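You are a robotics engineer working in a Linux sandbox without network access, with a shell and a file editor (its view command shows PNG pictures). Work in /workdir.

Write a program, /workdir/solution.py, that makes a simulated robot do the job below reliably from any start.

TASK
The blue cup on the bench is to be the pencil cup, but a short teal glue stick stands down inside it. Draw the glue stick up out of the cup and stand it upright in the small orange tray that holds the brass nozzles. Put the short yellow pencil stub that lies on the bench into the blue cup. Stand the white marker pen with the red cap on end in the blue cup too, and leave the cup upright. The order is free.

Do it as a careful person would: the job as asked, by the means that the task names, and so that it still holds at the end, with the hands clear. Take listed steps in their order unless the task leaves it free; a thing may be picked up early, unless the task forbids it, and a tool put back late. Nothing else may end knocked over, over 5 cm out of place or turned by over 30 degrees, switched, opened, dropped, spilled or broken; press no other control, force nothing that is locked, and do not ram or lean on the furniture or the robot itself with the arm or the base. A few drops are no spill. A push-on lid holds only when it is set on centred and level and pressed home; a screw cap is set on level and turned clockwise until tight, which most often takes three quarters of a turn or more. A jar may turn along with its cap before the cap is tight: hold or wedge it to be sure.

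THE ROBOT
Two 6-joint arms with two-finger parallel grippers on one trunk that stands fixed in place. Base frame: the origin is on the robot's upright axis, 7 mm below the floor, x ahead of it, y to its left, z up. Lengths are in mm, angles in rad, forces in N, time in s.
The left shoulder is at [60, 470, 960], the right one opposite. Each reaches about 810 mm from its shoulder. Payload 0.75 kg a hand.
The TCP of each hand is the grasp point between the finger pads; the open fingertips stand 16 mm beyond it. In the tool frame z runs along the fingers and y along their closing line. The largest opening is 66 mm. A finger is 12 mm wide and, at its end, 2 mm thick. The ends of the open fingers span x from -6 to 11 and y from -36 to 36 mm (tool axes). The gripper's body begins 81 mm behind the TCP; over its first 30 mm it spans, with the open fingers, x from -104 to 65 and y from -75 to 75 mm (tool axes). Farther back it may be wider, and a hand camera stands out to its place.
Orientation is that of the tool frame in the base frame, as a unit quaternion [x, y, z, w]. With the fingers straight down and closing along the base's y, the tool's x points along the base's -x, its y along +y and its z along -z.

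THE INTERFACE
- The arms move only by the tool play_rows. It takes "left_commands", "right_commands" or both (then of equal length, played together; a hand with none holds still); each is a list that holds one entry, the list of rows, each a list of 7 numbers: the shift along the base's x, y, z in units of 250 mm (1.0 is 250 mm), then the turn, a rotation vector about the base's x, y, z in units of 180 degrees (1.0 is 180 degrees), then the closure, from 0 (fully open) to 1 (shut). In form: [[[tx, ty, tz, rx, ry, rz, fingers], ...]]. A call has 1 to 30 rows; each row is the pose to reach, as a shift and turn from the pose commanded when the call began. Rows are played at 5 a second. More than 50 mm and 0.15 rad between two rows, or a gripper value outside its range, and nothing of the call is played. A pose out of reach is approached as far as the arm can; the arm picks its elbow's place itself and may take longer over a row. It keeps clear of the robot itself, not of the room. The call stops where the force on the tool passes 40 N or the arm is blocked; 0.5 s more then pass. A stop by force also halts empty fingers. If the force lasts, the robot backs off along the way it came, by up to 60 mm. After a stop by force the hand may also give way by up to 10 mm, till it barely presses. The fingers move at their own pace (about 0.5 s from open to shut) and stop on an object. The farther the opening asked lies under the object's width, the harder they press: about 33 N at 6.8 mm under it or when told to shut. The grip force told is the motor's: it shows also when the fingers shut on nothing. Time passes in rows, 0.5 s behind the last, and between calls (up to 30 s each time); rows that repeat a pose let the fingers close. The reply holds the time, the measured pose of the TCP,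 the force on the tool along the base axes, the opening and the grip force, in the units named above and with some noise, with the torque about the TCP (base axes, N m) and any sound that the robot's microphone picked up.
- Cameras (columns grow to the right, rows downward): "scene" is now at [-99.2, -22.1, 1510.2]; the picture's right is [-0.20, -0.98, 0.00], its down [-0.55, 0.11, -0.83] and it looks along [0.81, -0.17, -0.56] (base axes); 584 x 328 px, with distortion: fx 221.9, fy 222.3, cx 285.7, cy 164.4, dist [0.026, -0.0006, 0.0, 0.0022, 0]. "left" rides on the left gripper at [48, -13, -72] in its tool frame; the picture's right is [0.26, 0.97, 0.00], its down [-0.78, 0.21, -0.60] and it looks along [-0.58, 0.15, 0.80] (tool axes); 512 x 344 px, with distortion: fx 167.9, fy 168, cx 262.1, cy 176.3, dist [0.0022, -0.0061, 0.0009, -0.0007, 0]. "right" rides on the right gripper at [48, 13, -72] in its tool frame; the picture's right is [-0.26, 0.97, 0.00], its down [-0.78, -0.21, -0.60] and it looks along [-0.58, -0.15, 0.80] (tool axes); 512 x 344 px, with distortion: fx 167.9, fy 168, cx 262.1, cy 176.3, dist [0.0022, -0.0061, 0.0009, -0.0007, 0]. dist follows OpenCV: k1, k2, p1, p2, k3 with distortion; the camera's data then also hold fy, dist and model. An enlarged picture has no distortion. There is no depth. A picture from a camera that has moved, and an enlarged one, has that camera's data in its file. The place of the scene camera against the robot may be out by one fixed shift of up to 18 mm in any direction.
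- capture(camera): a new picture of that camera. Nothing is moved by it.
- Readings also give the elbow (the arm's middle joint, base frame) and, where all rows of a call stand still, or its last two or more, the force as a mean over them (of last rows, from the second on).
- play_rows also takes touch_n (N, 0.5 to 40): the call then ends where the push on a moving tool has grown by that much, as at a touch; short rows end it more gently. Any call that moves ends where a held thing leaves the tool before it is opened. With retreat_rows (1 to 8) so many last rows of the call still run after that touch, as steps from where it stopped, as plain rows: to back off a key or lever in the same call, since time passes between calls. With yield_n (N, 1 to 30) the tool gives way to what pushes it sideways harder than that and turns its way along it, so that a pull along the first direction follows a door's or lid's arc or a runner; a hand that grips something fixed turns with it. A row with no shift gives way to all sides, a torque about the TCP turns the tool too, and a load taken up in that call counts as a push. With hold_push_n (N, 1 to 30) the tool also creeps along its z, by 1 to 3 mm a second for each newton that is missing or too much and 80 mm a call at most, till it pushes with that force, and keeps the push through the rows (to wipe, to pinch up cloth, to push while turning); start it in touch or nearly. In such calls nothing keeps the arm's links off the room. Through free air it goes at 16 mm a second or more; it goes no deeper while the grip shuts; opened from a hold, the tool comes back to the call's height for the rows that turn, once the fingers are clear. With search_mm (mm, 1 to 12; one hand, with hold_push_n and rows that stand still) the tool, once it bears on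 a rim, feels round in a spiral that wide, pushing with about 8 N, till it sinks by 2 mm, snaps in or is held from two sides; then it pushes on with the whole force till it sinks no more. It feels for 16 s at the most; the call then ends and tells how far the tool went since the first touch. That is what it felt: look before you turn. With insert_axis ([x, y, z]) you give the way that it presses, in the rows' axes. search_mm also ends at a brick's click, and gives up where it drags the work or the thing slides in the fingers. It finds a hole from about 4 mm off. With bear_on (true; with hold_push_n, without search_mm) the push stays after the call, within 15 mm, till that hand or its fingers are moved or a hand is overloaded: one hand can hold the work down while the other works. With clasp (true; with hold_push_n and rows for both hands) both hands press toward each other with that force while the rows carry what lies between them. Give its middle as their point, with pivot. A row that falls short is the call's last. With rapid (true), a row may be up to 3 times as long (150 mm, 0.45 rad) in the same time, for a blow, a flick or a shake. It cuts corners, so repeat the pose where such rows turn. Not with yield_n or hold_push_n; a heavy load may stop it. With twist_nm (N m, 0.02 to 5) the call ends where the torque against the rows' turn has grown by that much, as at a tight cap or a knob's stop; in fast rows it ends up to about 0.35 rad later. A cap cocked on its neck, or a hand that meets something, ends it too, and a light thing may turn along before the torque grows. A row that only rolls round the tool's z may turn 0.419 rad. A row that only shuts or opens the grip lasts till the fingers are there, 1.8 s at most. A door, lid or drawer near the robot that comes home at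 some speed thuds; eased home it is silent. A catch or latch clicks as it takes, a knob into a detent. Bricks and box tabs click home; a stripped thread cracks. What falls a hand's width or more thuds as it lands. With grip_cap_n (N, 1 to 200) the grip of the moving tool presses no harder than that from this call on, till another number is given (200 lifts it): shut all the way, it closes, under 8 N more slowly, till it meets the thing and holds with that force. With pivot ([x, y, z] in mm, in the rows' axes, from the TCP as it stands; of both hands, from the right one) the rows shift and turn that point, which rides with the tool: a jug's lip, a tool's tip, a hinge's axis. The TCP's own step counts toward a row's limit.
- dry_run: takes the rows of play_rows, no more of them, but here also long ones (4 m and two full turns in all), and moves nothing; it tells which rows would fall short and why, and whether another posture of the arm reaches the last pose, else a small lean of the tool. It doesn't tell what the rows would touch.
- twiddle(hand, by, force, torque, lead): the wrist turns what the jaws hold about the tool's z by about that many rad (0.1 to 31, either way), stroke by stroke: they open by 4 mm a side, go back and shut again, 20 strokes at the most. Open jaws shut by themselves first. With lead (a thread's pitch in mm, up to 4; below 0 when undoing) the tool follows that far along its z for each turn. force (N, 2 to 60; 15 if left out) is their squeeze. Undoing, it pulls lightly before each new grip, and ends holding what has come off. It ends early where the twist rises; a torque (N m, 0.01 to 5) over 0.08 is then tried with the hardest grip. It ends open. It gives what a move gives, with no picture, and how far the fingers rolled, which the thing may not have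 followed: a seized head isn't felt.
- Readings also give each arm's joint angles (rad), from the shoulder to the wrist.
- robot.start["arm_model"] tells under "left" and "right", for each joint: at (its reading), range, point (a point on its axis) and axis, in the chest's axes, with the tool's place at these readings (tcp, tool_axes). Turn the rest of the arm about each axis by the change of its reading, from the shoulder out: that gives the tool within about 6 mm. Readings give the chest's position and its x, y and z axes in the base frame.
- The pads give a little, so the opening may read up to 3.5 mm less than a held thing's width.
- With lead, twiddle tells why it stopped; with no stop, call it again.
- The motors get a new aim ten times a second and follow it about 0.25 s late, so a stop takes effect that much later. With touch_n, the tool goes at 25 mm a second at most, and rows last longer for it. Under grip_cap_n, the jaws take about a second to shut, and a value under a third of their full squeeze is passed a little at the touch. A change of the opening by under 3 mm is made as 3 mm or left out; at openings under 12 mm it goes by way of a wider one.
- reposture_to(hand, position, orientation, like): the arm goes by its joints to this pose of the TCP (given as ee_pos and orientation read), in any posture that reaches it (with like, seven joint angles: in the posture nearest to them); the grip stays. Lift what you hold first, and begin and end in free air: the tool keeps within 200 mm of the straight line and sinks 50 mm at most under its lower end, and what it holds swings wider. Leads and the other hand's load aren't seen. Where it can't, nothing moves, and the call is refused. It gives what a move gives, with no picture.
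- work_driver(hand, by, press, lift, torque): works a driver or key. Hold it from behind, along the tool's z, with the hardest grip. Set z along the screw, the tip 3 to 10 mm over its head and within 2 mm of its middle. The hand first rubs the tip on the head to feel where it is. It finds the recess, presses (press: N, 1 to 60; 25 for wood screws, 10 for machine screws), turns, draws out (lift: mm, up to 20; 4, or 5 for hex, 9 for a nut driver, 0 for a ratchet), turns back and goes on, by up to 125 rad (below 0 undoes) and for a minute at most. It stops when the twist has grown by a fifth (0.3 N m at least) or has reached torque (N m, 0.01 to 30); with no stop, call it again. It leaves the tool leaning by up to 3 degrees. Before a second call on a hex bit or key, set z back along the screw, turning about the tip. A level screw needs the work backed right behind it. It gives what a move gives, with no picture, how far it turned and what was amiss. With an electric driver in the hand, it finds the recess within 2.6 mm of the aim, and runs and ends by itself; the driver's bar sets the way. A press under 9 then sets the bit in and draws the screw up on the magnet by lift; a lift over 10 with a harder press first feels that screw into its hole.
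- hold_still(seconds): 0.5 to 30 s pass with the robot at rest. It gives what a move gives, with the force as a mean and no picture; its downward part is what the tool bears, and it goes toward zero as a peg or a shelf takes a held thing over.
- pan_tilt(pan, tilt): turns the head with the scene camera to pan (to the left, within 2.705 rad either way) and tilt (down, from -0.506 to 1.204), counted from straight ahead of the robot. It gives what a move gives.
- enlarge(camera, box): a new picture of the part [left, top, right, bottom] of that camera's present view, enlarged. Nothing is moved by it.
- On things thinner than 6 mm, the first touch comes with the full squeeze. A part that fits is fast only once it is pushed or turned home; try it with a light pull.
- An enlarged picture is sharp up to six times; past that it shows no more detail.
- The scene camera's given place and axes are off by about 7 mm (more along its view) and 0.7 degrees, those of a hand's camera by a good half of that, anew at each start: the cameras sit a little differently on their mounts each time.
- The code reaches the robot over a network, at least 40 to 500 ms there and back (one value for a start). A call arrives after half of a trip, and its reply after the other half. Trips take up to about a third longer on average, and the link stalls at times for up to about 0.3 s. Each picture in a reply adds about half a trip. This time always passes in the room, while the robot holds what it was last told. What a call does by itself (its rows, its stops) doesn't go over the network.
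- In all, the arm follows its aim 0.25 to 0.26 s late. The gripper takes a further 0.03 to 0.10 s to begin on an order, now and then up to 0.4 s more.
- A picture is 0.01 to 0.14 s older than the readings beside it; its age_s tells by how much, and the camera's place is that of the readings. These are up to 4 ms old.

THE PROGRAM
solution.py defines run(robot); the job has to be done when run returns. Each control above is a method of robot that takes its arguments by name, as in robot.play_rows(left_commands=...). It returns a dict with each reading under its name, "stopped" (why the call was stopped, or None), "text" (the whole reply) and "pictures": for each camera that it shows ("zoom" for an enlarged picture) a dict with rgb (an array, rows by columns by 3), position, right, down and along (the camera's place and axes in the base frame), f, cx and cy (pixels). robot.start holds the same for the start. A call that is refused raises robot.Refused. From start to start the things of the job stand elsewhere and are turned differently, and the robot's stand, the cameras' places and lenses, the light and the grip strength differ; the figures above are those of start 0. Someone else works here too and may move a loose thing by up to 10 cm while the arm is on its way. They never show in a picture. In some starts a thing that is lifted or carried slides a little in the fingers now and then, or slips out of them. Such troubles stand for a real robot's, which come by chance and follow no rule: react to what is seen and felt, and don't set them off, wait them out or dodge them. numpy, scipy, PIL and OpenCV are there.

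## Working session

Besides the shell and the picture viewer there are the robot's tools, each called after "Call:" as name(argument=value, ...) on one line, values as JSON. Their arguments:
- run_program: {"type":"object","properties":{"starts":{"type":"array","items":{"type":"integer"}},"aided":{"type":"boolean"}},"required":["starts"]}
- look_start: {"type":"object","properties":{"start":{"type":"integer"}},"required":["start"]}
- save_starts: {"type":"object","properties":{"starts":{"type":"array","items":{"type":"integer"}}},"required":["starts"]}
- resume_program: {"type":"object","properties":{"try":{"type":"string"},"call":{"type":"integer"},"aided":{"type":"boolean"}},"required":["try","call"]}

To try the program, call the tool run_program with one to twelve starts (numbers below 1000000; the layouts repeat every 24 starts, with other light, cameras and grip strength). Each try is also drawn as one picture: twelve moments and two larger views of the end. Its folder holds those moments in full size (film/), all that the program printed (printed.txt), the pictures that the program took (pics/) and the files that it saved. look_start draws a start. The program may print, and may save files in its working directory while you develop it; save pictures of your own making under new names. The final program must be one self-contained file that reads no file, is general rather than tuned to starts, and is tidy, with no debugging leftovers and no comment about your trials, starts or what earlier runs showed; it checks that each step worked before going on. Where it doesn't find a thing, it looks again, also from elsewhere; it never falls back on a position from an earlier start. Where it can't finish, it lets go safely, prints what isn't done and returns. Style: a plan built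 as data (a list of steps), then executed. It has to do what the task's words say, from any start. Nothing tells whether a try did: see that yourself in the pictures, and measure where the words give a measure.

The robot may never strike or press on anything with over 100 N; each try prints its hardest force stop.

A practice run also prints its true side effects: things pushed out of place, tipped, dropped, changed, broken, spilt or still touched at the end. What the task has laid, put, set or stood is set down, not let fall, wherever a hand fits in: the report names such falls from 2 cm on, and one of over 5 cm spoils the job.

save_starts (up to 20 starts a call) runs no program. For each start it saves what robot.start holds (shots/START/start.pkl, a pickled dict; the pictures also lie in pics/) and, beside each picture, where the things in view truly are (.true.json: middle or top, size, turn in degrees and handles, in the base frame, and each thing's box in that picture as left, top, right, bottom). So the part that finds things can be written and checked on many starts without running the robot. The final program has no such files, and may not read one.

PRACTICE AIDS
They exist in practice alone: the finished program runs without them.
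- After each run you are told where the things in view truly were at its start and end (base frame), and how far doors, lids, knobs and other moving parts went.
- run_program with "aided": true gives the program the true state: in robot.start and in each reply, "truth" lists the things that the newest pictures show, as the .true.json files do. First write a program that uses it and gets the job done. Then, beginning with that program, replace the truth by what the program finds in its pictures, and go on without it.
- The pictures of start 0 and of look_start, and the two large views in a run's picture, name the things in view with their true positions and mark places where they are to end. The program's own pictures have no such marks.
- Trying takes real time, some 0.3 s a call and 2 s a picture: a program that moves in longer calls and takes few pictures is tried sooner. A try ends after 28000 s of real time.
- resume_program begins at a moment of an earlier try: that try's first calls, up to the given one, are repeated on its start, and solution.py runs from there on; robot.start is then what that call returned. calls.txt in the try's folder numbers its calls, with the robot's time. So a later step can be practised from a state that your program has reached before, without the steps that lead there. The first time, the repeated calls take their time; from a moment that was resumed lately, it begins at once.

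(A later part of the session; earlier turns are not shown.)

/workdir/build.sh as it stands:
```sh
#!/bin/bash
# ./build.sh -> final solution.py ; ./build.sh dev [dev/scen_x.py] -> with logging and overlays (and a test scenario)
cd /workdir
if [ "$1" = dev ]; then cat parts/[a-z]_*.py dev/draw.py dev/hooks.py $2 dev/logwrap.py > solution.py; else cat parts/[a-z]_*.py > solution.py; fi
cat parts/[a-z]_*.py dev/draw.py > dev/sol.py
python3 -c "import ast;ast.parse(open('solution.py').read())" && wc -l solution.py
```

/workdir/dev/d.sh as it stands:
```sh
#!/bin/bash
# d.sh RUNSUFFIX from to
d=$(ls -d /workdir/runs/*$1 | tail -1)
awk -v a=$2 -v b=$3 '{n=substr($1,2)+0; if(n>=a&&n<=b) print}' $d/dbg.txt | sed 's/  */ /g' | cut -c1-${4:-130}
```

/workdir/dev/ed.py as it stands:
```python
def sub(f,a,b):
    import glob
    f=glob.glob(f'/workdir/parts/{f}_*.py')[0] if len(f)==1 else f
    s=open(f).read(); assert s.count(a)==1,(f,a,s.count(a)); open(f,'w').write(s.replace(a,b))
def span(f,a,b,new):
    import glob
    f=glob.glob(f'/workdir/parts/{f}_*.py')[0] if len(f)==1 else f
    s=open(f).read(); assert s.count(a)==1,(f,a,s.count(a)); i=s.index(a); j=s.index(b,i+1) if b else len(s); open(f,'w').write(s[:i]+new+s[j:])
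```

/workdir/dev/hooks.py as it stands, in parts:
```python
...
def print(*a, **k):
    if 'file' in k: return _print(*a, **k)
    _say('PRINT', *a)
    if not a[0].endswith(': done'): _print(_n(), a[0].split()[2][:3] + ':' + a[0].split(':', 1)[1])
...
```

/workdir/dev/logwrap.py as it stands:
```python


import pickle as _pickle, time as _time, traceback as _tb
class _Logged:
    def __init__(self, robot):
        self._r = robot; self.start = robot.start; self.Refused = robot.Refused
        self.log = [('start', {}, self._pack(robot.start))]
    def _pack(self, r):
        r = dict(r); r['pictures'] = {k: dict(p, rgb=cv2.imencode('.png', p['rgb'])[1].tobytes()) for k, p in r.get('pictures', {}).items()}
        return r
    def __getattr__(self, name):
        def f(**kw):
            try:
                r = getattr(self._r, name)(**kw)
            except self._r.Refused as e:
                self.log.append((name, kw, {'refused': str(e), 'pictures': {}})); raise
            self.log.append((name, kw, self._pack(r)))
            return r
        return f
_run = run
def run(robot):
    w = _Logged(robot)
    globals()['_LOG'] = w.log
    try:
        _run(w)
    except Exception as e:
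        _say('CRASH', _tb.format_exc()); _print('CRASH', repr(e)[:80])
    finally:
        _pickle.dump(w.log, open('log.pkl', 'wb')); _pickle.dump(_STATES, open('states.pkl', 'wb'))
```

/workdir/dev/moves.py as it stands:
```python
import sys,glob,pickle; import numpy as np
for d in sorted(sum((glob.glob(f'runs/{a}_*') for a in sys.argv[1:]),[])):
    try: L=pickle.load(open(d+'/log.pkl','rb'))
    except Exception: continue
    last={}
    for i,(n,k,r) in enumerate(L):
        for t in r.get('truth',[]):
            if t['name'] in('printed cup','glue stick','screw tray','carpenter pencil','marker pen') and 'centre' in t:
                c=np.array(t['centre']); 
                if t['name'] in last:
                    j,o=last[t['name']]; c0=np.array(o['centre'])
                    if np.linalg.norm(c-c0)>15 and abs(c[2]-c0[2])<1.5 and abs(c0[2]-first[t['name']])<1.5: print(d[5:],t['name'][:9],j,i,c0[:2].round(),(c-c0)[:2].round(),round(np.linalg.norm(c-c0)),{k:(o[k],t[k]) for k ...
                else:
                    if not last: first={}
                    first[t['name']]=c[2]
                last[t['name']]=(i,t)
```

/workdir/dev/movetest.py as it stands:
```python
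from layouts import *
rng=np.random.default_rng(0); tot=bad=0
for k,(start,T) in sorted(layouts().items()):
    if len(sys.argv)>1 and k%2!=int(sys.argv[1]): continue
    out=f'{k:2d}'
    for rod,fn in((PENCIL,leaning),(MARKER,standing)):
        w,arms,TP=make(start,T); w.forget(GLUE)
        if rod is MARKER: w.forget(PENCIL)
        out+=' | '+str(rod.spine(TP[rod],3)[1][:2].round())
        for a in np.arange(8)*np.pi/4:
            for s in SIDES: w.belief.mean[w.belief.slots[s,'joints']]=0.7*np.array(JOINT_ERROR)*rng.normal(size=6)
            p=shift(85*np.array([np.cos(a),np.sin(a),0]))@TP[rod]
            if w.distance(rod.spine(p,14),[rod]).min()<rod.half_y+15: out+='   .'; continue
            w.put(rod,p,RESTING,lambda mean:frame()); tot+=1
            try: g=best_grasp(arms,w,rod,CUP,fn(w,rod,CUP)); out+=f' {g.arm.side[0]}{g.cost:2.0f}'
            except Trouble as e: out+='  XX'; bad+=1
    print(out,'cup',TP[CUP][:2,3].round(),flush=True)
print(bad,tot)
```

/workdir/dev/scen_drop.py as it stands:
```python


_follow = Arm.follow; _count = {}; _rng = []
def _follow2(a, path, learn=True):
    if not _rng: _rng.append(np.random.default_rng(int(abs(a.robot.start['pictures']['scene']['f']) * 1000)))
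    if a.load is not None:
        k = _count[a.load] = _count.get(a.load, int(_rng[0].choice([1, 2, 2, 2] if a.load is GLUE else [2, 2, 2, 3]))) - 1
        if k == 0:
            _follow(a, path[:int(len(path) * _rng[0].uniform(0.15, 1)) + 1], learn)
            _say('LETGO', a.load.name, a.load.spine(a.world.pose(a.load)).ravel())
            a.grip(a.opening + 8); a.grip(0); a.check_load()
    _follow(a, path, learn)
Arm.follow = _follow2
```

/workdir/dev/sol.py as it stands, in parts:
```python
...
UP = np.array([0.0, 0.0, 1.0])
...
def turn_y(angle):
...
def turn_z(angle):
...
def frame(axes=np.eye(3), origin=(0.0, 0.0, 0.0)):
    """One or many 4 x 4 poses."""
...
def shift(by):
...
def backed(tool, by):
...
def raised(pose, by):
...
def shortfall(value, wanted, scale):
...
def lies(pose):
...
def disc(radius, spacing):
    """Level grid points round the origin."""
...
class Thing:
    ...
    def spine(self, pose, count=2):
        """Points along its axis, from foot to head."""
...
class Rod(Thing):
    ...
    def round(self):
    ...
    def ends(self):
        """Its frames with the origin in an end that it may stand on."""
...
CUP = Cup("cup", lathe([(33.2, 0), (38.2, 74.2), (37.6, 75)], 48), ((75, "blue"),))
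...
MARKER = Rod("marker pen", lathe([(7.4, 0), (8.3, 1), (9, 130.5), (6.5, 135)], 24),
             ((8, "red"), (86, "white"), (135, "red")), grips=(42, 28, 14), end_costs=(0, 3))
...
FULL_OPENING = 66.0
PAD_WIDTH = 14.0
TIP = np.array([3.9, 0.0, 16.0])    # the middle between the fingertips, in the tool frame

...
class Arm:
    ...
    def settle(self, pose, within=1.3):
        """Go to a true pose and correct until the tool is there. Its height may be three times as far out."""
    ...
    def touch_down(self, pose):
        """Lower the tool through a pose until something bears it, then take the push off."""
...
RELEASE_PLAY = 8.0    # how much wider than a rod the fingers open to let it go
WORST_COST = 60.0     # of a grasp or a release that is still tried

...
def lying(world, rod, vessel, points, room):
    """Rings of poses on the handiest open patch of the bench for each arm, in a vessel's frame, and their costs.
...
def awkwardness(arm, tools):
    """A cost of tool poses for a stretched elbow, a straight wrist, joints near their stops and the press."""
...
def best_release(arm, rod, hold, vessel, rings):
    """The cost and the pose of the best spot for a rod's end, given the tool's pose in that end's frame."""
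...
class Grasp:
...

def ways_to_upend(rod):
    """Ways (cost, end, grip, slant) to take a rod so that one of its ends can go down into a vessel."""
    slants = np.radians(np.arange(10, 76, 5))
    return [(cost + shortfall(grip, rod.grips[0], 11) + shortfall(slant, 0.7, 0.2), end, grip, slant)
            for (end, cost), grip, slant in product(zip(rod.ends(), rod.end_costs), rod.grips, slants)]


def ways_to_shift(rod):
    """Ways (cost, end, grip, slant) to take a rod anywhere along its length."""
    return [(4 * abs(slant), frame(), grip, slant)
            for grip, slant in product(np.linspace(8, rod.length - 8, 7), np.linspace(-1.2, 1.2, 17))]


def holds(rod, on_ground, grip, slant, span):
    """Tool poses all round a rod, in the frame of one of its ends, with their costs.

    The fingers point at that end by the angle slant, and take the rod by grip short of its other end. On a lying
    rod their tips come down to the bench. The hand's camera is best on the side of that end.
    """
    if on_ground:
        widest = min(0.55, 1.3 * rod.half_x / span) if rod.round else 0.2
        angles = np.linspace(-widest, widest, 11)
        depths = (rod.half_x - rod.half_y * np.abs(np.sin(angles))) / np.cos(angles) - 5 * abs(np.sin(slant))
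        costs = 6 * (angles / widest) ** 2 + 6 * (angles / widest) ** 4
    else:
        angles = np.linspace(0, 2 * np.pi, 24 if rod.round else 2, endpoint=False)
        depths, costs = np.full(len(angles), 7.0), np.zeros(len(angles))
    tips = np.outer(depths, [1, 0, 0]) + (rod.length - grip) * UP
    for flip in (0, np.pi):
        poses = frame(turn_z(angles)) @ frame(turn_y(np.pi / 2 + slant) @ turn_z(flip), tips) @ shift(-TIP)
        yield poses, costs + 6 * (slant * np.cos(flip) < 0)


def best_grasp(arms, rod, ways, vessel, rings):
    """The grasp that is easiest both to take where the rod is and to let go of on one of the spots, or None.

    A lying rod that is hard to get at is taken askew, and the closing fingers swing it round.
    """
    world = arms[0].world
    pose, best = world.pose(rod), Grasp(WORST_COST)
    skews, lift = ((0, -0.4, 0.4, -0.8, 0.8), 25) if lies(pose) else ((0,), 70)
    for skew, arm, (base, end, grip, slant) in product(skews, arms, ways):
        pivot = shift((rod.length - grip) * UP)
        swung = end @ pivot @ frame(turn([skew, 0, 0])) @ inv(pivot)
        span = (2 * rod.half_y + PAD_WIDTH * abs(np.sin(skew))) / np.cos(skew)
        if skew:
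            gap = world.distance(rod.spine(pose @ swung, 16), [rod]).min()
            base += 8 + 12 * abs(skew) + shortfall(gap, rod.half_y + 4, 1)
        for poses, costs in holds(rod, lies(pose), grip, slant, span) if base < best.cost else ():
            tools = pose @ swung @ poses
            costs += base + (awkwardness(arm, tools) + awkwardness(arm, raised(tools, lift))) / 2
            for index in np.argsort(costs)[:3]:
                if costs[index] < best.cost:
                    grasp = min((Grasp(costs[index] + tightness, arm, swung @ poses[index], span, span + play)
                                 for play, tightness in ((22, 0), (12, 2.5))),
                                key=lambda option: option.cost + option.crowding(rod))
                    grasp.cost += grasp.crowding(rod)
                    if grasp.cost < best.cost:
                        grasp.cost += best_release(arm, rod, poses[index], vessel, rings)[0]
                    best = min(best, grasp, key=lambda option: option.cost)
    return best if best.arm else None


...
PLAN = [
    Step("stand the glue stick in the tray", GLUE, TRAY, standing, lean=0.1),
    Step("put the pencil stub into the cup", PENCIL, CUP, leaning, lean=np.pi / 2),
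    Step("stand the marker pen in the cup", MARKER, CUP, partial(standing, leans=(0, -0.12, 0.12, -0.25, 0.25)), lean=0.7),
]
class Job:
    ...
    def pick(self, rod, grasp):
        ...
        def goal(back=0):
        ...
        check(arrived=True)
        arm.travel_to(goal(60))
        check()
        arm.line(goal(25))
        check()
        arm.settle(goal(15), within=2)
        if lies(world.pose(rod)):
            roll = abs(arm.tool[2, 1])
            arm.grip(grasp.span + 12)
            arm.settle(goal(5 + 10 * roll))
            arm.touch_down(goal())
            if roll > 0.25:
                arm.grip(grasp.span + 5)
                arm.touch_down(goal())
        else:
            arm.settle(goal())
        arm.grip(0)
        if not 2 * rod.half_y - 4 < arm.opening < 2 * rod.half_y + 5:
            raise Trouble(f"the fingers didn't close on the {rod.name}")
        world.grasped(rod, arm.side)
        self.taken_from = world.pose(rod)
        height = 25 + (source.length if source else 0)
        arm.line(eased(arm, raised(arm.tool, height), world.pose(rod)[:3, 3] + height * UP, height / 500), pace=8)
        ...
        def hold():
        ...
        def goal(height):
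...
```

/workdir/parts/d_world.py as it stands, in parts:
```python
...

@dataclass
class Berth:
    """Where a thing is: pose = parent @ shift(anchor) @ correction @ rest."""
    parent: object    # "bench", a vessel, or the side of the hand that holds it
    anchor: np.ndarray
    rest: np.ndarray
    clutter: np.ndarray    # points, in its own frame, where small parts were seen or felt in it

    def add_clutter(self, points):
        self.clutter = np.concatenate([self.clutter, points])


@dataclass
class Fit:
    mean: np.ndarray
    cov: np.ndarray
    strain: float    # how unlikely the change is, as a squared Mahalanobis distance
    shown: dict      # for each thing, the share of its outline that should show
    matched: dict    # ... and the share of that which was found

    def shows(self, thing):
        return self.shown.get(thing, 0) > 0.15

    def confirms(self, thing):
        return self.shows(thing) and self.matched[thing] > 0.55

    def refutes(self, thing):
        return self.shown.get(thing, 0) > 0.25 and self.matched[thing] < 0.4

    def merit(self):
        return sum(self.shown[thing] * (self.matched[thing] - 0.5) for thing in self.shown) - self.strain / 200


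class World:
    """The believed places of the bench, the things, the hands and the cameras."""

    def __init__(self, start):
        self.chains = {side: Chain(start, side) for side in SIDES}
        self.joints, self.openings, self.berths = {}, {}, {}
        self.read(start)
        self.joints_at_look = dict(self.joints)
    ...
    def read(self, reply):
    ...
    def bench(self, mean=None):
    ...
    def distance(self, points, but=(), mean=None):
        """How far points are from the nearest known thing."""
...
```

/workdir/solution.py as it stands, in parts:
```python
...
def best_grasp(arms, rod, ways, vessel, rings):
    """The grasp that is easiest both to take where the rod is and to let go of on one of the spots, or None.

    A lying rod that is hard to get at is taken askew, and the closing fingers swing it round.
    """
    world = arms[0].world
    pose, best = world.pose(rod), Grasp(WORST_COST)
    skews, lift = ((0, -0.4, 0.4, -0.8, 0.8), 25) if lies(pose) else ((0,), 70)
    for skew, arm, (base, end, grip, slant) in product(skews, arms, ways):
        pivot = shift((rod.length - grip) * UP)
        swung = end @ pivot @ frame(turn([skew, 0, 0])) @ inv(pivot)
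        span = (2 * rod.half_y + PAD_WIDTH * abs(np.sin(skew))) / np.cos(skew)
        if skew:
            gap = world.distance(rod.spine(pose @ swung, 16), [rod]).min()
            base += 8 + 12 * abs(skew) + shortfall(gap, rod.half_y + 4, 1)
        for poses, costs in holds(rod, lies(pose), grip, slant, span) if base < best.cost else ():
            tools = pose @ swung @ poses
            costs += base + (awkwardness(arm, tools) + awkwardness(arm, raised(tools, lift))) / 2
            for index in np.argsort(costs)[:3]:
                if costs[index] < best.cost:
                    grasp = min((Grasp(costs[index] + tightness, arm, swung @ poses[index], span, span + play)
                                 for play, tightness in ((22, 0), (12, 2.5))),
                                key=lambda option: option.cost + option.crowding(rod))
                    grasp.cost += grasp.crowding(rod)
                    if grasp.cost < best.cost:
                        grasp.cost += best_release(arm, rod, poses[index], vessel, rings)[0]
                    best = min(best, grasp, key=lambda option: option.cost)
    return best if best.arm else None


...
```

View /tmp/a.png

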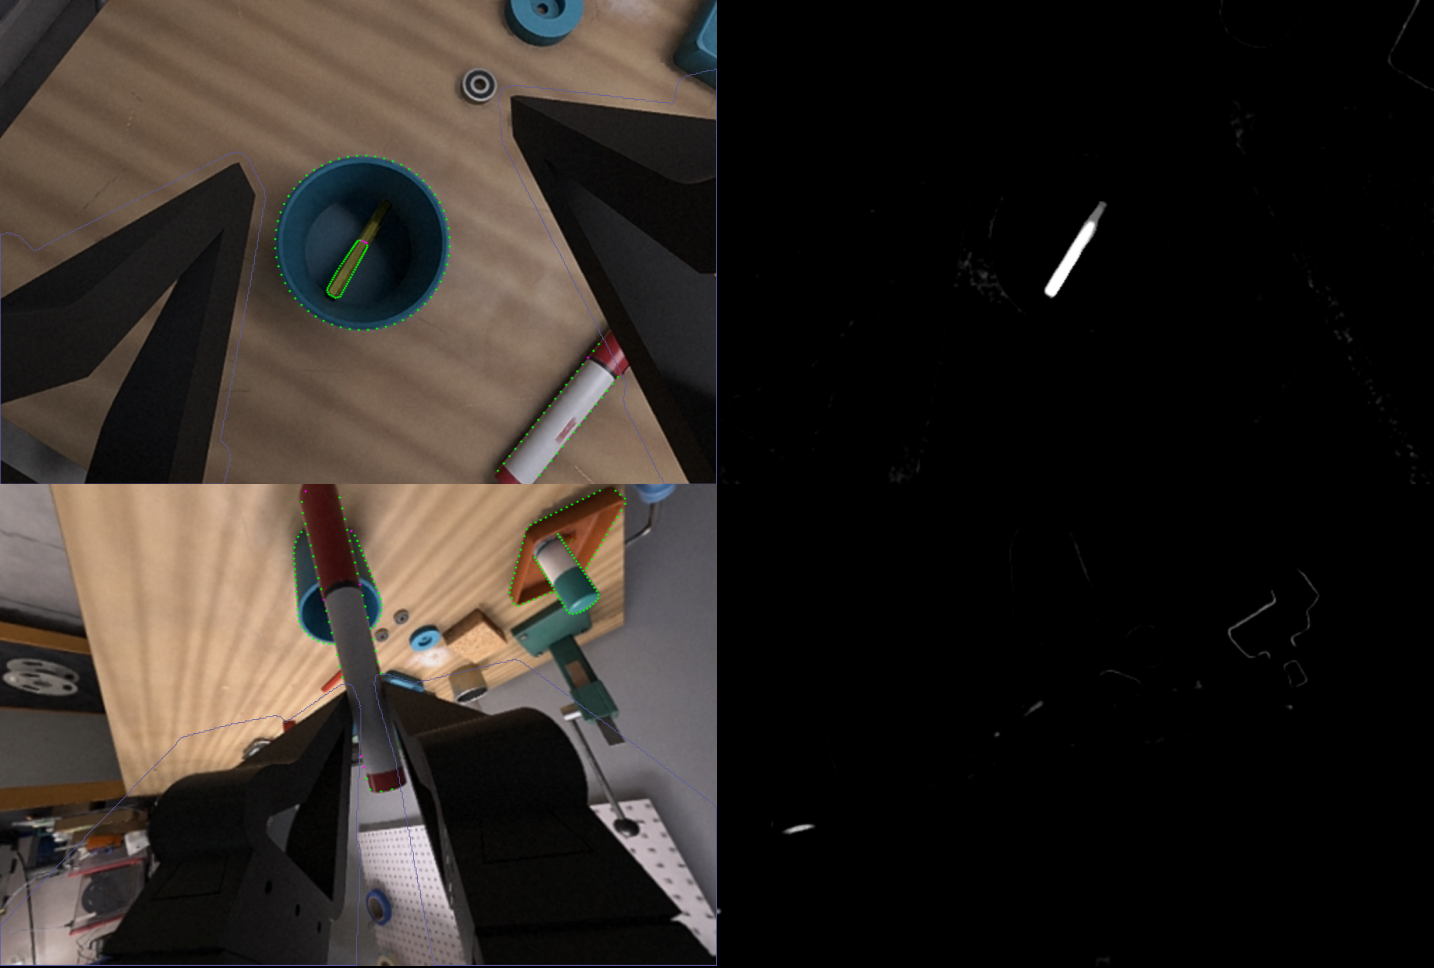

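```bash
cd /workdir
./build.sh dev; sed -i 's/((0, -0.4, 0.4, -0.8, 0.8), 25)/((-0.8, 0.8), 25)/' solution.py; grep -n "skews, lift" solution.py; python3 dev/smoke.py 016_start50 | tail -3
```

```text
1762 solution.py
1375:    skews, lift = ((-0.8, 0.8), 25) if lies(pose) else ((0,), 70)
71 glu: the glue stick is not where it was
CRASH KeyError('scene')
smoke reached 92 of 158
```

Call:
run_program(starts=[74,75,76,77], aided=true)

```text
start 74: the program ran to its end; ended at 474 s after 257 calls; force stops 0; side effects: none; picture: runs/021_start74/film.png
truly, at the start (base frame, mm): glue stick middle [536.0, 27.0, 909.0], turned -132.0 degrees; screw tray top [479.0, 129.0, 855.0], turned -22.0 degrees; carpenter pencil middle [409.0, 172.0, 855.0], turned 140.0 degrees; printed cup middle [536.0, 27.0, 889.0], turned -132.0 degrees; marker pen middle [542.0, -167.0, 861.0], turned 175.0 degrees; brass nozzle middle [465.0, 127.0, 860.0], turned -32.0 degrees; screw tray middle [479.0, 129.0, 864.0], turned -22.0 degrees; ball bearing middle [631.0, 116.0, 855.0], turned -132.0 degrees; ball bearing middle [661.0, 90.0, 855.0], turned -132.0 degrees
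truly, at the end (base frame, mm): glue stick middle [462.0, 154.0, 904.0], turned -104.0 degrees; screw tray top [479.0, 129.0, 855.0], turned -22.0 degrees; carpenter pencil middle [486.0, 63.0, 858.0], turned 104.0 degrees; printed cup middle [552.0, 25.0, 889.0], turned -141.0 degrees; marker pen middle [554.0, 26.0, 928.0], turned 83.0 degrees
truly, parts that move: press ram slides from 0 (shut) to 62 (open) mm: -0 at the start, -0 to -0 on the way, -0 at the end; press lever turns from 0 (shut) to 110 (open) degrees: -0 at the start, -0 to -0 on the way, -0 at the end
81 pen: the pencil stub is not where it was
106 pen: the fingers didn't close on the pencil stub
135 pen: the fingers didn't close on the pencil stub
210 pen: the pencil stub is nowhere to be seen
257 pen: NOT done, the pencil stub is nowhere to be seen

start 75: the program ran to its end; ended at 489 s after 344 calls; force stops 0; side effects: none; picture: runs/021_start75/film.png
truly, at the start (base frame, mm): glue stick middle [505.0, -32.0, 913.0], turned -137.0 degrees; screw tray top [480.0, 138.0, 858.0], turned 98.0 degrees; carpenter pencil middle [321.0, 11.0, 859.0], turned 19.0 degrees; printed cup middle [505.0, -32.0, 893.0], turned -137.0 degrees; marker pen middle [612.0, -243.0, 864.0], turned -166.0 degrees; screw tray middle [480.0, 138.0, 868.0], turned 98.0 degrees; brass nozzle middle [490.0, 126.0, 863.0], turned 88.0 degrees; brass nozzle middle [486.0, 151.0, 863.0], turned 88.0 degrees; ball bearing middle [606.0, 50.0, 859.0], turned -137.0 degrees; ball bearing middle [634.0, 21.0, 859.0], turned -137.0 degrees
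truly, at the end (base frame, mm): glue stick middle [468.0, 107.0, 908.0], turned -162.0 degrees; screw tray top [480.0, 138.0, 858.0], turned 98.0 degrees; carpenter pencil middle [399.0, -97.0, 859.0], turned 14.0 degrees; printed cup middle [505.0, -40.0, 893.0], turned -138.0 degrees; marker pen middle [508.0, -42.0, 932.0], turned -80.0 degrees
truly, parts that move: press ram slides from 0 (shut) to 62 (open) mm: -0 at the start, -0 to -0 on the way, -0 at the end; press lever turns from 0 (shut) to 110 (open) degrees: -0 at the start, -0 to -0 on the way, -0 at the end
89 pen: the fingers didn't close on the pencil stub
116 pen: the fingers didn't close on the pencil stub
143 pen: the fingers didn't close on the pencil stub
169 pen: the fingers didn't close on the pencil stub
196 pen: the fingers didn't close on the pencil stub
260 pen: the fingers didn't close on the pencil stub
287 pen: the fingers didn't close on the pencil stub
344 pen: NOT done, the fingers didn't close on the pencil stub

start 76: the program ran to its end; ended at 336 s after 248 calls; force stops 0; side effects: marker on the floor; picture: runs/021_start76/film.png
truly, at the start (base frame, mm): glue stick middle [522.0, 30.0, 910.0], turned -134.0 degrees; screw tray top [522.0, 253.0, 856.0], turned -62.0 degrees; carpenter pencil middle [420.0, 27.0, 856.0], turned -56.0 degrees; printed cup middle [522.0, 30.0, 890.0], turned -134.0 degrees; marker pen middle [624.0, -216.0, 862.0], turned 166.0 degrees; screw tray middle [522.0, 253.0, 865.0], turned -62.0 degrees; ball bearing middle [620.0, 116.0, 856.0], turned -134.0 degrees; ball bearing middle [649.0, 88.0, 856.0], turned -134.0 degrees
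truly, at the end (base frame, mm): glue stick middle [525.0, 284.0, 905.0], turned -145.0 degrees; screw tray top [522.0, 253.0, 856.0], turned -62.0 degrees; carpenter pencil middle [591.0, -195.0, 856.0], turned 80.0 degrees; printed cup middle [528.0, 35.0, 890.0], turned -135.0 degrees; marker pen middle [158.0, -718.0, 3.0], turned -130.0 degrees; brass nozzle middle [510.0, 261.0, 861.0], turned -72.0 degrees; screw tray middle [522.0, 253.0, 865.0], turned -62.0 degrees; brass nozzle middle [521.0, 239.0, 861.0], turned -72.0 degrees
truly, parts that move: press ram slides from 0 (shut) to 62 (open) mm: -0 at the start, -0 to -0 on the way, -0 at the end; press lever turns from 0 (shut) to 110 (open) degrees: -0 at the start, -0 to -0 on the way, -0 at the end
89 pen: the fingers didn't close on the pencil stub
115 pen: the fingers didn't close on the pencil stub
142 pen: the fingers didn't close on the pencil stub
152 pen: no hand gets at the pencil stub
155 pen: no hand gets at the pencil stub
158 pen: no hand gets at the pencil stub
161 pen: no hand gets at the pencil stub
164 pen: no hand gets at the pencil stub
196 mar: the marker pen is not where it was
197 mar: the marker pen slipped out of the fingers
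246 mar: the marker pen is nowhere to be seen
248 pen: NOT done, no hand gets at the pencil stub
248 mar: NOT done, the marker pen is nowhere to be seen

start 77: the program ran to its end; ended at 598 s after 374 calls; force stops 0; side effects: none; picture: runs/021_start77/film.png
truly, at the start (base frame, mm): glue stick middle [551.0, 20.0, 919.0], turned -95.0 degrees; screw tray top [407.0, 248.0, 864.0], turned -78.0 degrees; carpenter pencil middle [385.0, 143.0, 865.0], turned -10.0 degrees; printed cup middle [551.0, 20.0, 899.0], turned -95.0 degrees; marker pen middle [638.0, -82.0, 870.0], turned -33.0 degrees; brass nozzle middle [403.0, 234.0, 869.0], turned -88.0 degrees; brass nozzle middle [398.0, 259.0, 869.0], turned -88.0 degrees; screw tray middle [407.0, 248.0, 874.0], turned -78.0 degrees; press ram middle [468.0, 429.0, 1024.0], slid to -0.0 (shut 0.0, open 62.0); press lever middle [509.0, 468.0, 1121.0], turned to -0.0 degrees (shut 0.0, open 110.0); sanding block middle [547.0, 302.0, 876.0], turned -95.0 degrees; ball bearing middle [573.0, 149.0, 865.0], turned -95.0 degrees; printed wheel middle [589.0, 217.0, 867.0], turned -95.0 degrees; ball bearing middle [613.0, 145.0, 865.0], turned -95.0 degrees; cleaning cloth middle [295.0, 295.0, 727.0], its own corners [[300.0, 408.0, 648.0], [281.0, 181.0, 656.0], [294.0, 188.0, 656.0], [306.0, 415.0, 663.0]], 9% lying open
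truly, at the end (base frame, mm): glue stick middle [417.0, 278.0, 914.0], turned 44.0 degrees; screw tray top [408.0, 248.0, 864.0], turned -78.0 degrees; carpenter pencil middle [485.0, 172.0, 865.0], turned -64.0 degrees; printed cup middle [551.0, 20.0, 899.0], turned -95.0 degrees; marker pen middle [552.0, 18.0, 938.0], turned 96.0 degrees; press ram middle [468.0, 429.0, 1024.0], slid to -0.0 (shut 0.0, open 62.0); press lever middle [509.0, 468.0, 1121.0], turned to -0.0 degrees (shut 0.0, open 110.0); brass nozzle middle [398.0, 259.0, 869.0], turned -88.0 degrees; screw tray middle [408.0, 248.0, 874.0], turned -78.0 degrees; brass nozzle middle [403.0, 234.0, 869.0], turned -88.0 degrees; sanding block middle [547.0, 302.0, 876.0], turned -95.0 degrees; cleaning cloth middle [295.0, 295.0, 727.0], its own corners [[300.0, 408.0, 648.0], [281.0, 181.0, 656.0], [294.0, 188.0, 656.0], [306.0, 415.0, 663.0]], 9% lying open; steel cup middle [637.0, 414.0, 891.0], turned -95.0 degrees
truly, parts that move: press ram slides from 0 (shut) to 62 (open) mm: -0 at the start, -0 to -0 on the way, -0 at the end; press lever turns from 0 (shut) to 110 (open) degrees: -0 at the start, -0 to -0 on the way, -0 at the end
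91 pen: the pencil stub slipped out of the fingers
116 pen: the fingers didn't close on the pencil stub
143 pen: the pencil stub slipped out of the fingers
171 pen: the pencil stub slipped out of the fingers
197 pen: the fingers didn't close on the pencil stub
225 pen: the pencil stub slipped out of the fingers
252 pen: the fingers didn't close on the pencil stub
280 pen: the fingers didn't close on the pencil stub
304 mar: the fingers didn't close on the marker pen
337 mar: the marker pen is not where it was
344 mar: the marker pen is not where it was
374 pen: NOT done, the fingers didn't close on the pencil stub
```

```bash
cd /workdir
grep -h "grip \w* 0 \|GRASP" runs/021_start7[467]/dbg.txt | grep -A1 marker | cut -c1-60; dev/d.sh 021_start76 186 198
python3 - <<'E'
import sys; sys.path.insert(0,'dev')
from ed import *
span('g','def ways_to_upend(','def holds(','''def ways_to_upend(rod):
    """Ways (cost, end, grip, slant, skew) to take a rod so that one of its ends can go down into a vessel."""
    slants = np.radians(np.arange(10, 76, 5))
    return [(cost + shortfall(grip, rod.grips[0], 11) + shortfall(slant, 0.7, 0.2), end, grip, slant, 0)
            for (end, cost), grip, slant in product(zip(rod.ends(), rod.end_costs), rod.grips, slants)]


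def ways_to_shift(rod):
    """Ways to take a rod anywhere along its length. Taken askew, it is swung round by the closing fingers."""
    return [(4 * abs(slant) + 40 * abs(skew), frame(), grip, slant, skew)
            for skew, slant in product((0, -0.3, 0.3, -0.6, 0.6), np.linspace(-1.2, 1.2, 17))
            for grip in np.linspace(8 + 25 * abs(skew), rod.length - 8 - 25 * abs(skew), 7)]


''')
span('g','''    """The grasp that is easiest both''','''        pivot = shift((rod''','''    """The grasp that is easiest both to take where the rod is and to let go of on one of the spots, or None."""
    world = arms[0].world
    pose, best = world.pose(rod), Grasp(WORST_COST)
    lift = 25 if lies(pose) else 70
    for (base, end, grip, slant, skew), arm in product(sorted(ways, key=lambda way: way[0]), arms):
''')
sub('g','''            gap = world.distance(rod.spine(pose @ swung, 16), [rod]).min()
            base += 8 + 12 * abs(skew) + shortfall(gap, rod.half_y + 4, 1)
''','''            base += shortfall(world.distance(rod.spine(pose @ swung, 16), [rod]).min(), rod.half_y + 4, 1)
''')
s=open('dev/movetest.py').read()
a=s.index('            try: g=best'); b=s.index('    print(out')
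s=s[:a]+'''            g=best_grasp(arms,rod,ways_to_upend(rod),CUP,fn(w,rod,CUP))
            if g and g.cost<35: out+=f' {g.cost:3.0f}'; continue
            pts=w.pose(CUP)[:3,3]+disc(200,20); h=best_grasp(arms,rod,ways_to_shift(rod),CUP,lying(w,rod,CUP,pts,np.full(len(pts),200.)))
            out+=f' ({g and round(g.cost)}/{h and round(h.cost)}{"s%.1f"%abs(h.hold[2,1]) if h and abs(h.hold[2,1])>.05 else ""})'.replace('None','X'); bad+=not(g or h)
'''+s[b:]
s=s.replace("(MARKER,standing)","(MARKER,PLAN[2].spots)").replace("out+=' | '+str(rod.spine(TP[rod],3)[1][:2].round())","out+=' |'").replace(",'cup',TP[CUP][:2,3].round()","")
open('dev/movetest.py','w').write(s)
E
./build.sh dev; cd dev; export OMP_NUM_THREADS=1; timeout 550 python3 movetest.py 0 > /tmp/o1 & timeout 550 python3 movetest.py 1 >/tmp/o2; wait; cat /tmp/o1 /tmp/o2 | sed 's/  */ /g'
```

```text
[212] GRASP marker pen right 18.8 62.3 slant 26
[229] grip right 0 -> 16.8
--
[168] GRASP marker pen right 33.4 52.3 slant 18
[189] grip right 0 -> 15.1
--
[287] GRASP marker pen right 34.3 62.3 slant -12
[304] grip right 0 -> 0.0
[313] GRASP marker pen right 28.7 62.3 slant -25
[332] grip right 0 -> 15.7
[186] line right [ 564.5 -215.2 876.7] miss [2.4 1.1 0.8]
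[187] line right [ 563.7 -215.6 874.4] miss [-0.1 2.1 7.3]
[188] line right [ 563.6 -215.5 874.4] miss [-0.1 0.1 1. ]
[189] grip right 0 -> 15.1
[190] line right [ 563.3 -216.7 896.7] miss [-0.1 -0.5 -2.5]
[191] travel right [ 474.2 -30.2 1096. ] [0.75, 0.49, 0.94, 0.25, 1.12, -0.68]
[192] obs scene strain 4 tra 0.65/0.97 cup 1.00/1.00 glu 0.27/1.00 mar 0.78/0.81 pen 1.00/0.87 bench 854.1
[193] obs right strain 2 tra 0.80/0.77 cup 0.42/0.68 glu 0.83/0.82 mar 0.40/0.00 bench 854.6
[193] adopt marker pen True strain 1 mar 0.77/0.80 [474.9 -93.9 978.9] tilt 34
[194] travel right [ 531. 25.1 1084.1] [0.66, 0.64, 1.03, 1.13, 0.72, -1.31]
[195] obs scene strain 1 tra 0.87/0.94 cup 0.93/1.00 glu 1.00/0.93 mar 0.75/0.73 pen 1.00/0.88 bench 854.2
[196] obs right strain 1 glu 0.70/0.83 mar 0.47/0.00 bench 854.3
[196] adopt marker pen False strain 0 mar 0.85/0.71 [535.8 43.1 934.7] tilt 4
[196] PRINT stand the marker pen in the cup: the marker pen is not where it was
[197] STOP stopped in row 8 (right hand): the held thing left the tool; the commanded pose is now the
[197] PRINT stand the marker pen in the cup: the marker pen slipped out of the fingers
[198] grip right 8.0 -> 8.1
1759 solution.py
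 0 | 8 19 11 6 5 4 . . | 7 12 10 9 6 5 4 4
 2 | . 1 1 1 1 1 . . | 1 1 1 1 1 1 1 1
 4 | . 3 1 1 1 7 7 . | 2 4 1 1 1 1 1 1
 6 | 6 7 8 10 9 7 10 . | 26 27 . 4 2 1 2 9
 8 | . . . 2 1 1 . . | 5 4 4 4 5 5 6 6
10 | . 5 7 10 9 11 9 . | 7 12 7 7 5 5 4 4
12 | . . . 2 2 3 7 . | 6 10 7 7 2 2 1 1
14 | 2 1 1 1 1 2 1 1 | (X/X) (X/X) (X/50s0.3) 12 2 1 2 13
16 | 1 4 4 1 1 1 1 1 | 5 6 5 4 4 4 4 4
18 | 4 6 6 3 3 3 4 4 | 1 . . 1 1 1 1 1
20 | . 1 1 1 1 1 1 1 | 4 . 1 1 3 3 2 1
22 | . 6 5 2 2 2 2 . | 14 . . 1 1 1 2 4
2 164
 1 | 2 . . 1 1 2 3 2 | (X/X) (X/X) 27 . 5 6 4 21
 3 | 5 6 1 1 1 1 1 1 | 3 1 1 2 3 4 4 4
 5 | 5 . . 3 3 5 5 5 | (X/X) (X/X) . . 7 5 6 26
 7 | . 5 1 1 1 . . . | . . . 5 4 3 4 10
 9 | . . . 8 7 4 3 . | 9 11 7 5 4 5 5 5
11 | 20 2 2 2 2 2 . . | 4 4 4 5 6 6 6 7
13 | . . 6 . 8 6 8 . | 12 14 18 5 7 6 5 4
15 | . . . 9 1 1 1 1 | 9 7 4 4 1 1 1 5
17 | 6 5 4 5 4 5 5 6 | 26 . . 6 1 1 4 9
19 | . . 6 6 1 2 2 4 | 5 6 . . 7 6 5 5
21 | . 16 2 1 1 2 . . | 7 11 17 13 6 6 4 4
23 | . . 4 4 5 11 . . | 2 10 . 1 1 1 1 1
4 151
```

```bash
cd /workdir && python3 - <<'E'
import sys; sys.path.insert(0,'dev')
from ed import *
span('g','@dataclass\nclass Grasp',None,'''@dataclass
class Grasp:
    cost: float
    arm: Arm = None
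    hold: np.ndarray = None    # the tool's pose in the rod's frame
    opening: float = 0.0

    def crowding(self, rod):
        tool = self.arm.world.pose(rod) @ self.hold
        return crowding(self.arm, np.array([backed(tool, by) for by in (0, 20, 40, 60)]), self.opening, rod).max()


def ways_to_upend(rod):
    """Ways (cost, end, grip, slant) to take a rod so that one of its ends can go down into a vessel."""
    slants = np.radians(np.arange(10, 76, 5))
    return [(cost + shortfall(grip, rod.grips[0], 11) + shortfall(slant, 0.7, 0.2), end, grip, slant)
            for (end, cost), grip, slant in product(zip(rod.ends(), rod.end_costs), rod.grips, slants)]


def ways_to_shift(rod):
    """Ways (cost, end, grip, slant) to take a rod anywhere along its length."""
    return [(4 * abs(slant), frame(), grip, slant)
            for grip, slant in product(np.linspace(10, rod.length - 10, 7), np.linspace(-1.2, 1.2, 17))]


def holds(rod, on_ground, grip, slant):
    """Tool poses all round a rod, in the frame of one of its ends, with their costs.

    The fingers point at that end by the angle slant, and take the rod by grip short of its other end. On a lying
    rod their tips come down to the bench. The hand's camera is best on the side to which they point.
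    """
    if on_ground:
        shares = np.linspace(-1.4, 1.4, 15) if rod.round else np.linspace(-1, 1, 11)
        angles, costs = shares * (0.55 if rod.round else 0.2), 6 * shares ** 2 + 6 * shares ** 4
        depths = (rod.half_x - rod.half_y * np.abs(np.sin(angles))) / np.cos(angles) - 5 * abs(np.sin(slant))
    else:
        angles = np.linspace(0, 2 * np.pi, 24 if rod.round else 2, endpoint=False)
        depths, costs = np.full(len(angles), 7.0), np.zeros(len(angles))
    tips = np.outer(depths, [1, 0, 0]) + (rod.length - grip) * UP
    for flip in (0, np.pi):
        poses = frame(turn_z(angles)) @ frame(turn_y(np.pi / 2 + slant) @ turn_z(flip), tips) @ shift(-TIP)
        yield poses, costs + 6 * (slant * np.cos(flip) < 0)


def best_grasp(arms, rod, ways, vessel, rings):
    """The grasp that is easiest both to take where the rod is and to let go of on one of the spots, or None."""
    pose, best = arms[0].world.pose(rod), Grasp(WORST_COST)
    lift = 25 if lies(pose) else 70
    for (base, end, grip, slant), arm in product(sorted(ways, key=lambda way: way[0]), arms):
        for poses, costs in holds(rod, lies(pose), grip, slant) if base < best.cost else ():
            tools = pose @ end @ poses
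            costs += base + (awkwardness(arm, tools) + awkwardness(arm, raised(tools, lift))) / 2
            for index, (play, tightness) in product(np.argsort(costs)[:3], ((22, 0), (12, 2.5))):
                grasp = Grasp(costs[index] + tightness, arm, end @ poses[index], 2 * rod.half_y + play)
                if grasp.cost < best.cost:
                    grasp.cost += grasp.crowding(rod)
                if grasp.cost < best.cost:
                    grasp.cost += best_release(arm, rod, poses[index], vessel, rings)[0]
                if grasp.cost < best.cost:
                    best = grasp
    return best if best.arm else None
''')
sub('b','PAD_WIDTH = 14.0\n','')
sub('h','''            arm.grip(grasp.span + 12)
            arm.settle(goal(5 + 10 * roll))
            arm.touch_down(goal())
            if roll > 0.25:
                arm.grip(grasp.span + 5)
                arm.touch_down(goal())
''','''            arm.grip(2 * rod.half_y + 12)
            arm.settle(goal(5 + 12 * roll))
            arm.touch_down(goal())
            for play in (6, 2)[:int(roll / 0.25)]:    # the lower finger of a rolled hand meets the bench early
                arm.grip(2 * rod.half_y + play)
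                arm.touch_down(goal())
''')
sub('g','WORST_COST = 60.0 ','WORST_COST = 70.0 ')
E
./build.sh dev; cd dev; sed -i 's/if len(sys.argv)>1 and k%2!=int(sys.argv\[1\]): continue/if str(k) not in sys.argv[1:]: continue/' movetest.py; python3 movetest.py 1 5 14 6 17| sed 's/  */ /g'; python3 moves.py 01
```

```text
1748 solution.py
 1 | 2 . . 1 1 2 3 2 | (60/53) (69/55) 27 . 5 6 4 21
 5 | 5 . . 3 3 6 5 5 | (X/X) (X/X) . . 7 5 6 24
 6 | 5 7 7 12 8 7 6 . | 26 27 . 5 2 1 2 9
14 | 2 1 1 1 1 2 1 1 | (46/39) (X/61) (38/27) 12 2 1 2 13
17 | 6 5 5 4 5 5 5 6 | 26 . . 6 1 1 4 8
2 69
```

```bash
cd /workdir; sed -i 's/shares = np.linspace(-1.4, 1.4, 15) if/shares = np.array([-1.4, 1.4]) if/' solution.py; python3 dev/smoke.py 016_start50 | tail -3
```

```text
71 glu: the glue stick is not where it was
CRASH KeyError('scene')
smoke reached 92 of 158
```

Call:
run_program(starts=[97,86,78,101], aided=true)

```text
start 97: the program ran to its end; ended at 361 s after 215 calls; force stops 0; side effects: none; picture: runs/022_start97/film.png
truly, at the start (base frame, mm): glue stick middle [525.0, -45.0, 915.0], turned -131.0 degrees; screw tray top [496.0, 184.0, 861.0], turned -123.0 degrees; carpenter pencil middle [398.0, 53.0, 861.0], turned -53.0 degrees; printed cup middle [525.0, -45.0, 896.0], turned -131.0 degrees; marker pen middle [646.0, -197.0, 867.0], turned 117.0 degrees; brass nozzle middle [483.0, 178.0, 866.0], turned -133.0 degrees; screw tray middle [496.0, 184.0, 870.0], turned -123.0 degrees; brass nozzle middle [496.0, 199.0, 866.0], turned -133.0 degrees; ball bearing middle [618.0, 47.0, 861.0], turned -131.0 degrees
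truly, at the end (base frame, mm): glue stick middle [526.0, 199.0, 910.0], turned -55.0 degrees; screw tray top [496.0, 184.0, 861.0], turned -123.0 degrees; carpenter pencil middle [541.0, -33.0, 897.0], turned 129.0 degrees; printed cup middle [526.0, -45.0, 896.0], turned -132.0 degrees; marker pen middle [661.0, -187.0, 866.0], turned 124.0 degrees; brass nozzle middle [496.0, 199.0, 866.0], turned -133.0 degrees; brass nozzle middle [483.0, 178.0, 866.0], turned -133.0 degrees; screw tray middle [496.0, 184.0, 870.0], turned -123.0 degrees; press ram middle [694.0, 337.0, 1021.0], slid to -0.0 (shut 0.0, open 62.0)
truly, parts that move: press ram slides from 0 (shut) to 62 (open) mm: -0 at the start, -0 to -0 on the way, -0 at the end; press lever turns from 0 (shut) to 110 (open) degrees: -0 at the start, -0 to -0 on the way, -0 at the end
148 mar: the fingers didn't close on the marker pen
213 mar: the marker pen is nowhere to be seen
215 mar: NOT done, the marker pen is nowhere to be seen

start 86: the program ran to its end; ended at 269 s after 182 calls; force stops 0; side effects: none; picture: runs/022_start86/film.png
truly, at the start (base frame, mm): glue stick middle [528.0, 44.0, 916.0], turned -130.0 degrees; screw tray top [497.0, 256.0, 862.0], turned 134.0 degrees; carpenter pencil middle [318.0, 101.0, 862.0], turned 174.0 degrees; printed cup middle [528.0, 44.0, 896.0], turned -130.0 degrees; marker pen middle [628.0, -130.0, 868.0], turned 137.0 degrees; screw tray middle [497.0, 256.0, 871.0], turned 134.0 degrees; ball bearing middle [620.0, 137.0, 862.0], turned -130.0 degrees; ball bearing middle [650.0, 112.0, 862.0], turned -130.0 degrees; printed wheel middle [672.0, 185.0, 865.0], turned -130.0 degrees
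truly, at the end (base frame, mm): glue stick middle [505.0, 225.0, 911.0], turned -144.0 degrees; screw tray top [497.0, 256.0, 862.0], turned 134.0 degrees; carpenter pencil middle [544.0, 31.0, 899.0], turned 50.0 degrees; printed cup middle [529.0, 44.0, 896.0], turned -130.0 degrees; marker pen middle [519.0, 53.0, 935.0], turned -132.0 degrees; brass nozzle middle [494.0, 270.0, 867.0], turned 124.0 degrees; screw tray middle [497.0, 256.0, 871.0], turned 134.0 degrees; brass nozzle middle [511.0, 252.0, 867.0], turned 124.0 degrees; press ram middle [693.0, 428.0, 1021.0], slid to -0.0 (shut 0.0, open 62.0)
truly, parts that move: press ram slides from 0 (shut) to 62 (open) mm: -0 at the start, -0 to -0 on the way, -0 at the end; press lever turns from 0 (shut) to 110 (open) degrees: -0 at the start, -0 to -0 on the way, -0 at the end
123 mar: the marker pen is not where it was

start 78: the program ran to its end; ended at 360 s after 226 calls; force stops 0; side effects: none; picture: runs/022_start78/film.png
truly, at the start (base frame, mm): glue stick middle [547.0, 23.0, 927.0], turned -129.0 degrees; screw tray top [538.0, 267.0, 872.0], turned 63.0 degrees; carpenter pencil middle [433.0, 115.0, 873.0], turned -136.0 degrees; printed cup middle [547.0, 23.0, 907.0], turned -129.0 degrees; marker pen middle [567.0, -138.0, 878.0], turned 117.0 degrees; screw tray middle [538.0, 267.0, 882.0], turned 63.0 degrees
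truly, at the end (base frame, mm): glue stick middle [512.0, 253.0, 922.0], turned -141.0 degrees; screw tray top [538.0, 267.0, 872.0], turned 63.0 degrees; carpenter pencil middle [563.0, 20.0, 909.0], turned 78.0 degrees; printed cup middle [546.0, 25.0, 907.0], turned -127.0 degrees; marker pen middle [534.0, 29.0, 946.0], turned 159.0 degrees; screw tray middle [538.0, 267.0, 882.0], turned 63.0 degrees; brass nozzle middle [551.0, 274.0, 877.0], turned 53.0 degrees; brass nozzle middle [539.0, 252.0, 877.0], turned 53.0 degrees; press ram middle [709.0, 408.0, 1032.0], slid to -0.0 (shut 0.0, open 62.0)
truly, parts that move: press ram slides from 0 (shut) to 62 (open) mm: -0 at the start, -0 to -0 on the way, -0 at the end; press lever turns from 0 (shut) to 110 (open) degrees: -0 at the start, -0 to -0 on the way, -0 at the end
80 pen: the pencil stub is not where it was
153 mar: the fingers didn't close on the marker pen

start 101: the program ran to its end; ended at 509 s after 310 calls; force stops 0; side effects: none; picture: runs/022_start101/film.png
truly, at the start (base frame, mm): glue stick middle [551.0, 20.0, 919.0], turned -95.0 degrees; screw tray top [407.0, 248.0, 864.0], turned -78.0 degrees; carpenter pencil middle [385.0, 143.0, 865.0], turned -10.0 degrees; printed cup middle [551.0, 20.0, 899.0], turned -95.0 degrees; marker pen middle [638.0, -82.0, 870.0], turned -33.0 degrees; brass nozzle middle [403.0, 234.0, 869.0], turned -88.0 degrees; brass nozzle middle [398.0, 259.0, 869.0], turned -88.0 degrees; screw tray middle [407.0, 248.0, 874.0], turned -78.0 degrees; press ram middle [468.0, 429.0, 1024.0], slid to -0.0 (shut 0.0, open 62.0); press lever middle [509.0, 468.0, 1121.0], turned to -0.0 degrees (shut 0.0, open 110.0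); sanding block middle [547.0, 302.0, 876.0], turned -95.0 degrees; ball bearing middle [573.0, 149.0, 865.0], turned -95.0 degrees; printed wheel middle [589.0, 217.0, 867.0], turned -95.0 degrees; ball bearing middle [613.0, 145.0, 865.0], turned -95.0 degrees; cleaning cloth middle [295.0, 295.0, 727.0], its own corners [[300.0, 408.0, 648.0], [281.0, 181.0, 656.0], [294.0, 188.0, 656.0], [306.0, 415.0, 663.0]], 9% lying open
truly, at the end (base frame, mm): glue stick middle [419.0, 251.0, 914.0], turned -76.0 degrees; screw tray top [410.0, 249.0, 864.0], turned -78.0 degrees; carpenter pencil middle [584.0, 31.0, 898.0], turned 15.0 degrees; printed cup middle [566.0, 23.0, 899.0], turned -93.0 degrees; marker pen middle [550.0, 26.0, 928.0], turned -19.0 degrees; press ram middle [468.0, 429.0, 1024.0], slid to -0.0 (shut 0.0, open 62.0); press lever middle [509.0, 468.0, 1121.0], turned to -0.0 degrees (shut 0.0, open 110.0); screw tray middle [410.0, 249.0, 874.0], turned -78.0 degrees; sanding block middle [547.0, 302.0, 876.0], turned -95.0 degrees; cleaning cloth middle [295.0, 295.0, 727.0], its own corners [[300.0, 408.0, 648.0], [281.0, 181.0, 656.0], [294.0, 188.0, 656.0], [306.0, 415.0, 663.0]], 9% lying open; steel cup middle [637.0, 414.0, 891.0], turned -95.0 degrees
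truly, parts that move: press ram slides from 0 (shut) to 62 (open) mm: -0 at the start, -0 to -0 on the way, -0 at the end; press lever turns from 0 (shut) to 110 (open) degrees: -0 at the start, -0 to -0 on the way, -0 at the end
68 glu: the glue stick doesn't reach the floor of the tray
164 mar: the fingers didn't close on the marker pen
196 mar: the fingers didn't close on the marker pen
230 mar: the marker pen slipped out of the fingers
262 mar: the fingers didn't close on the marker pen
299 mar: the marker pen slipped out of the fingers
```

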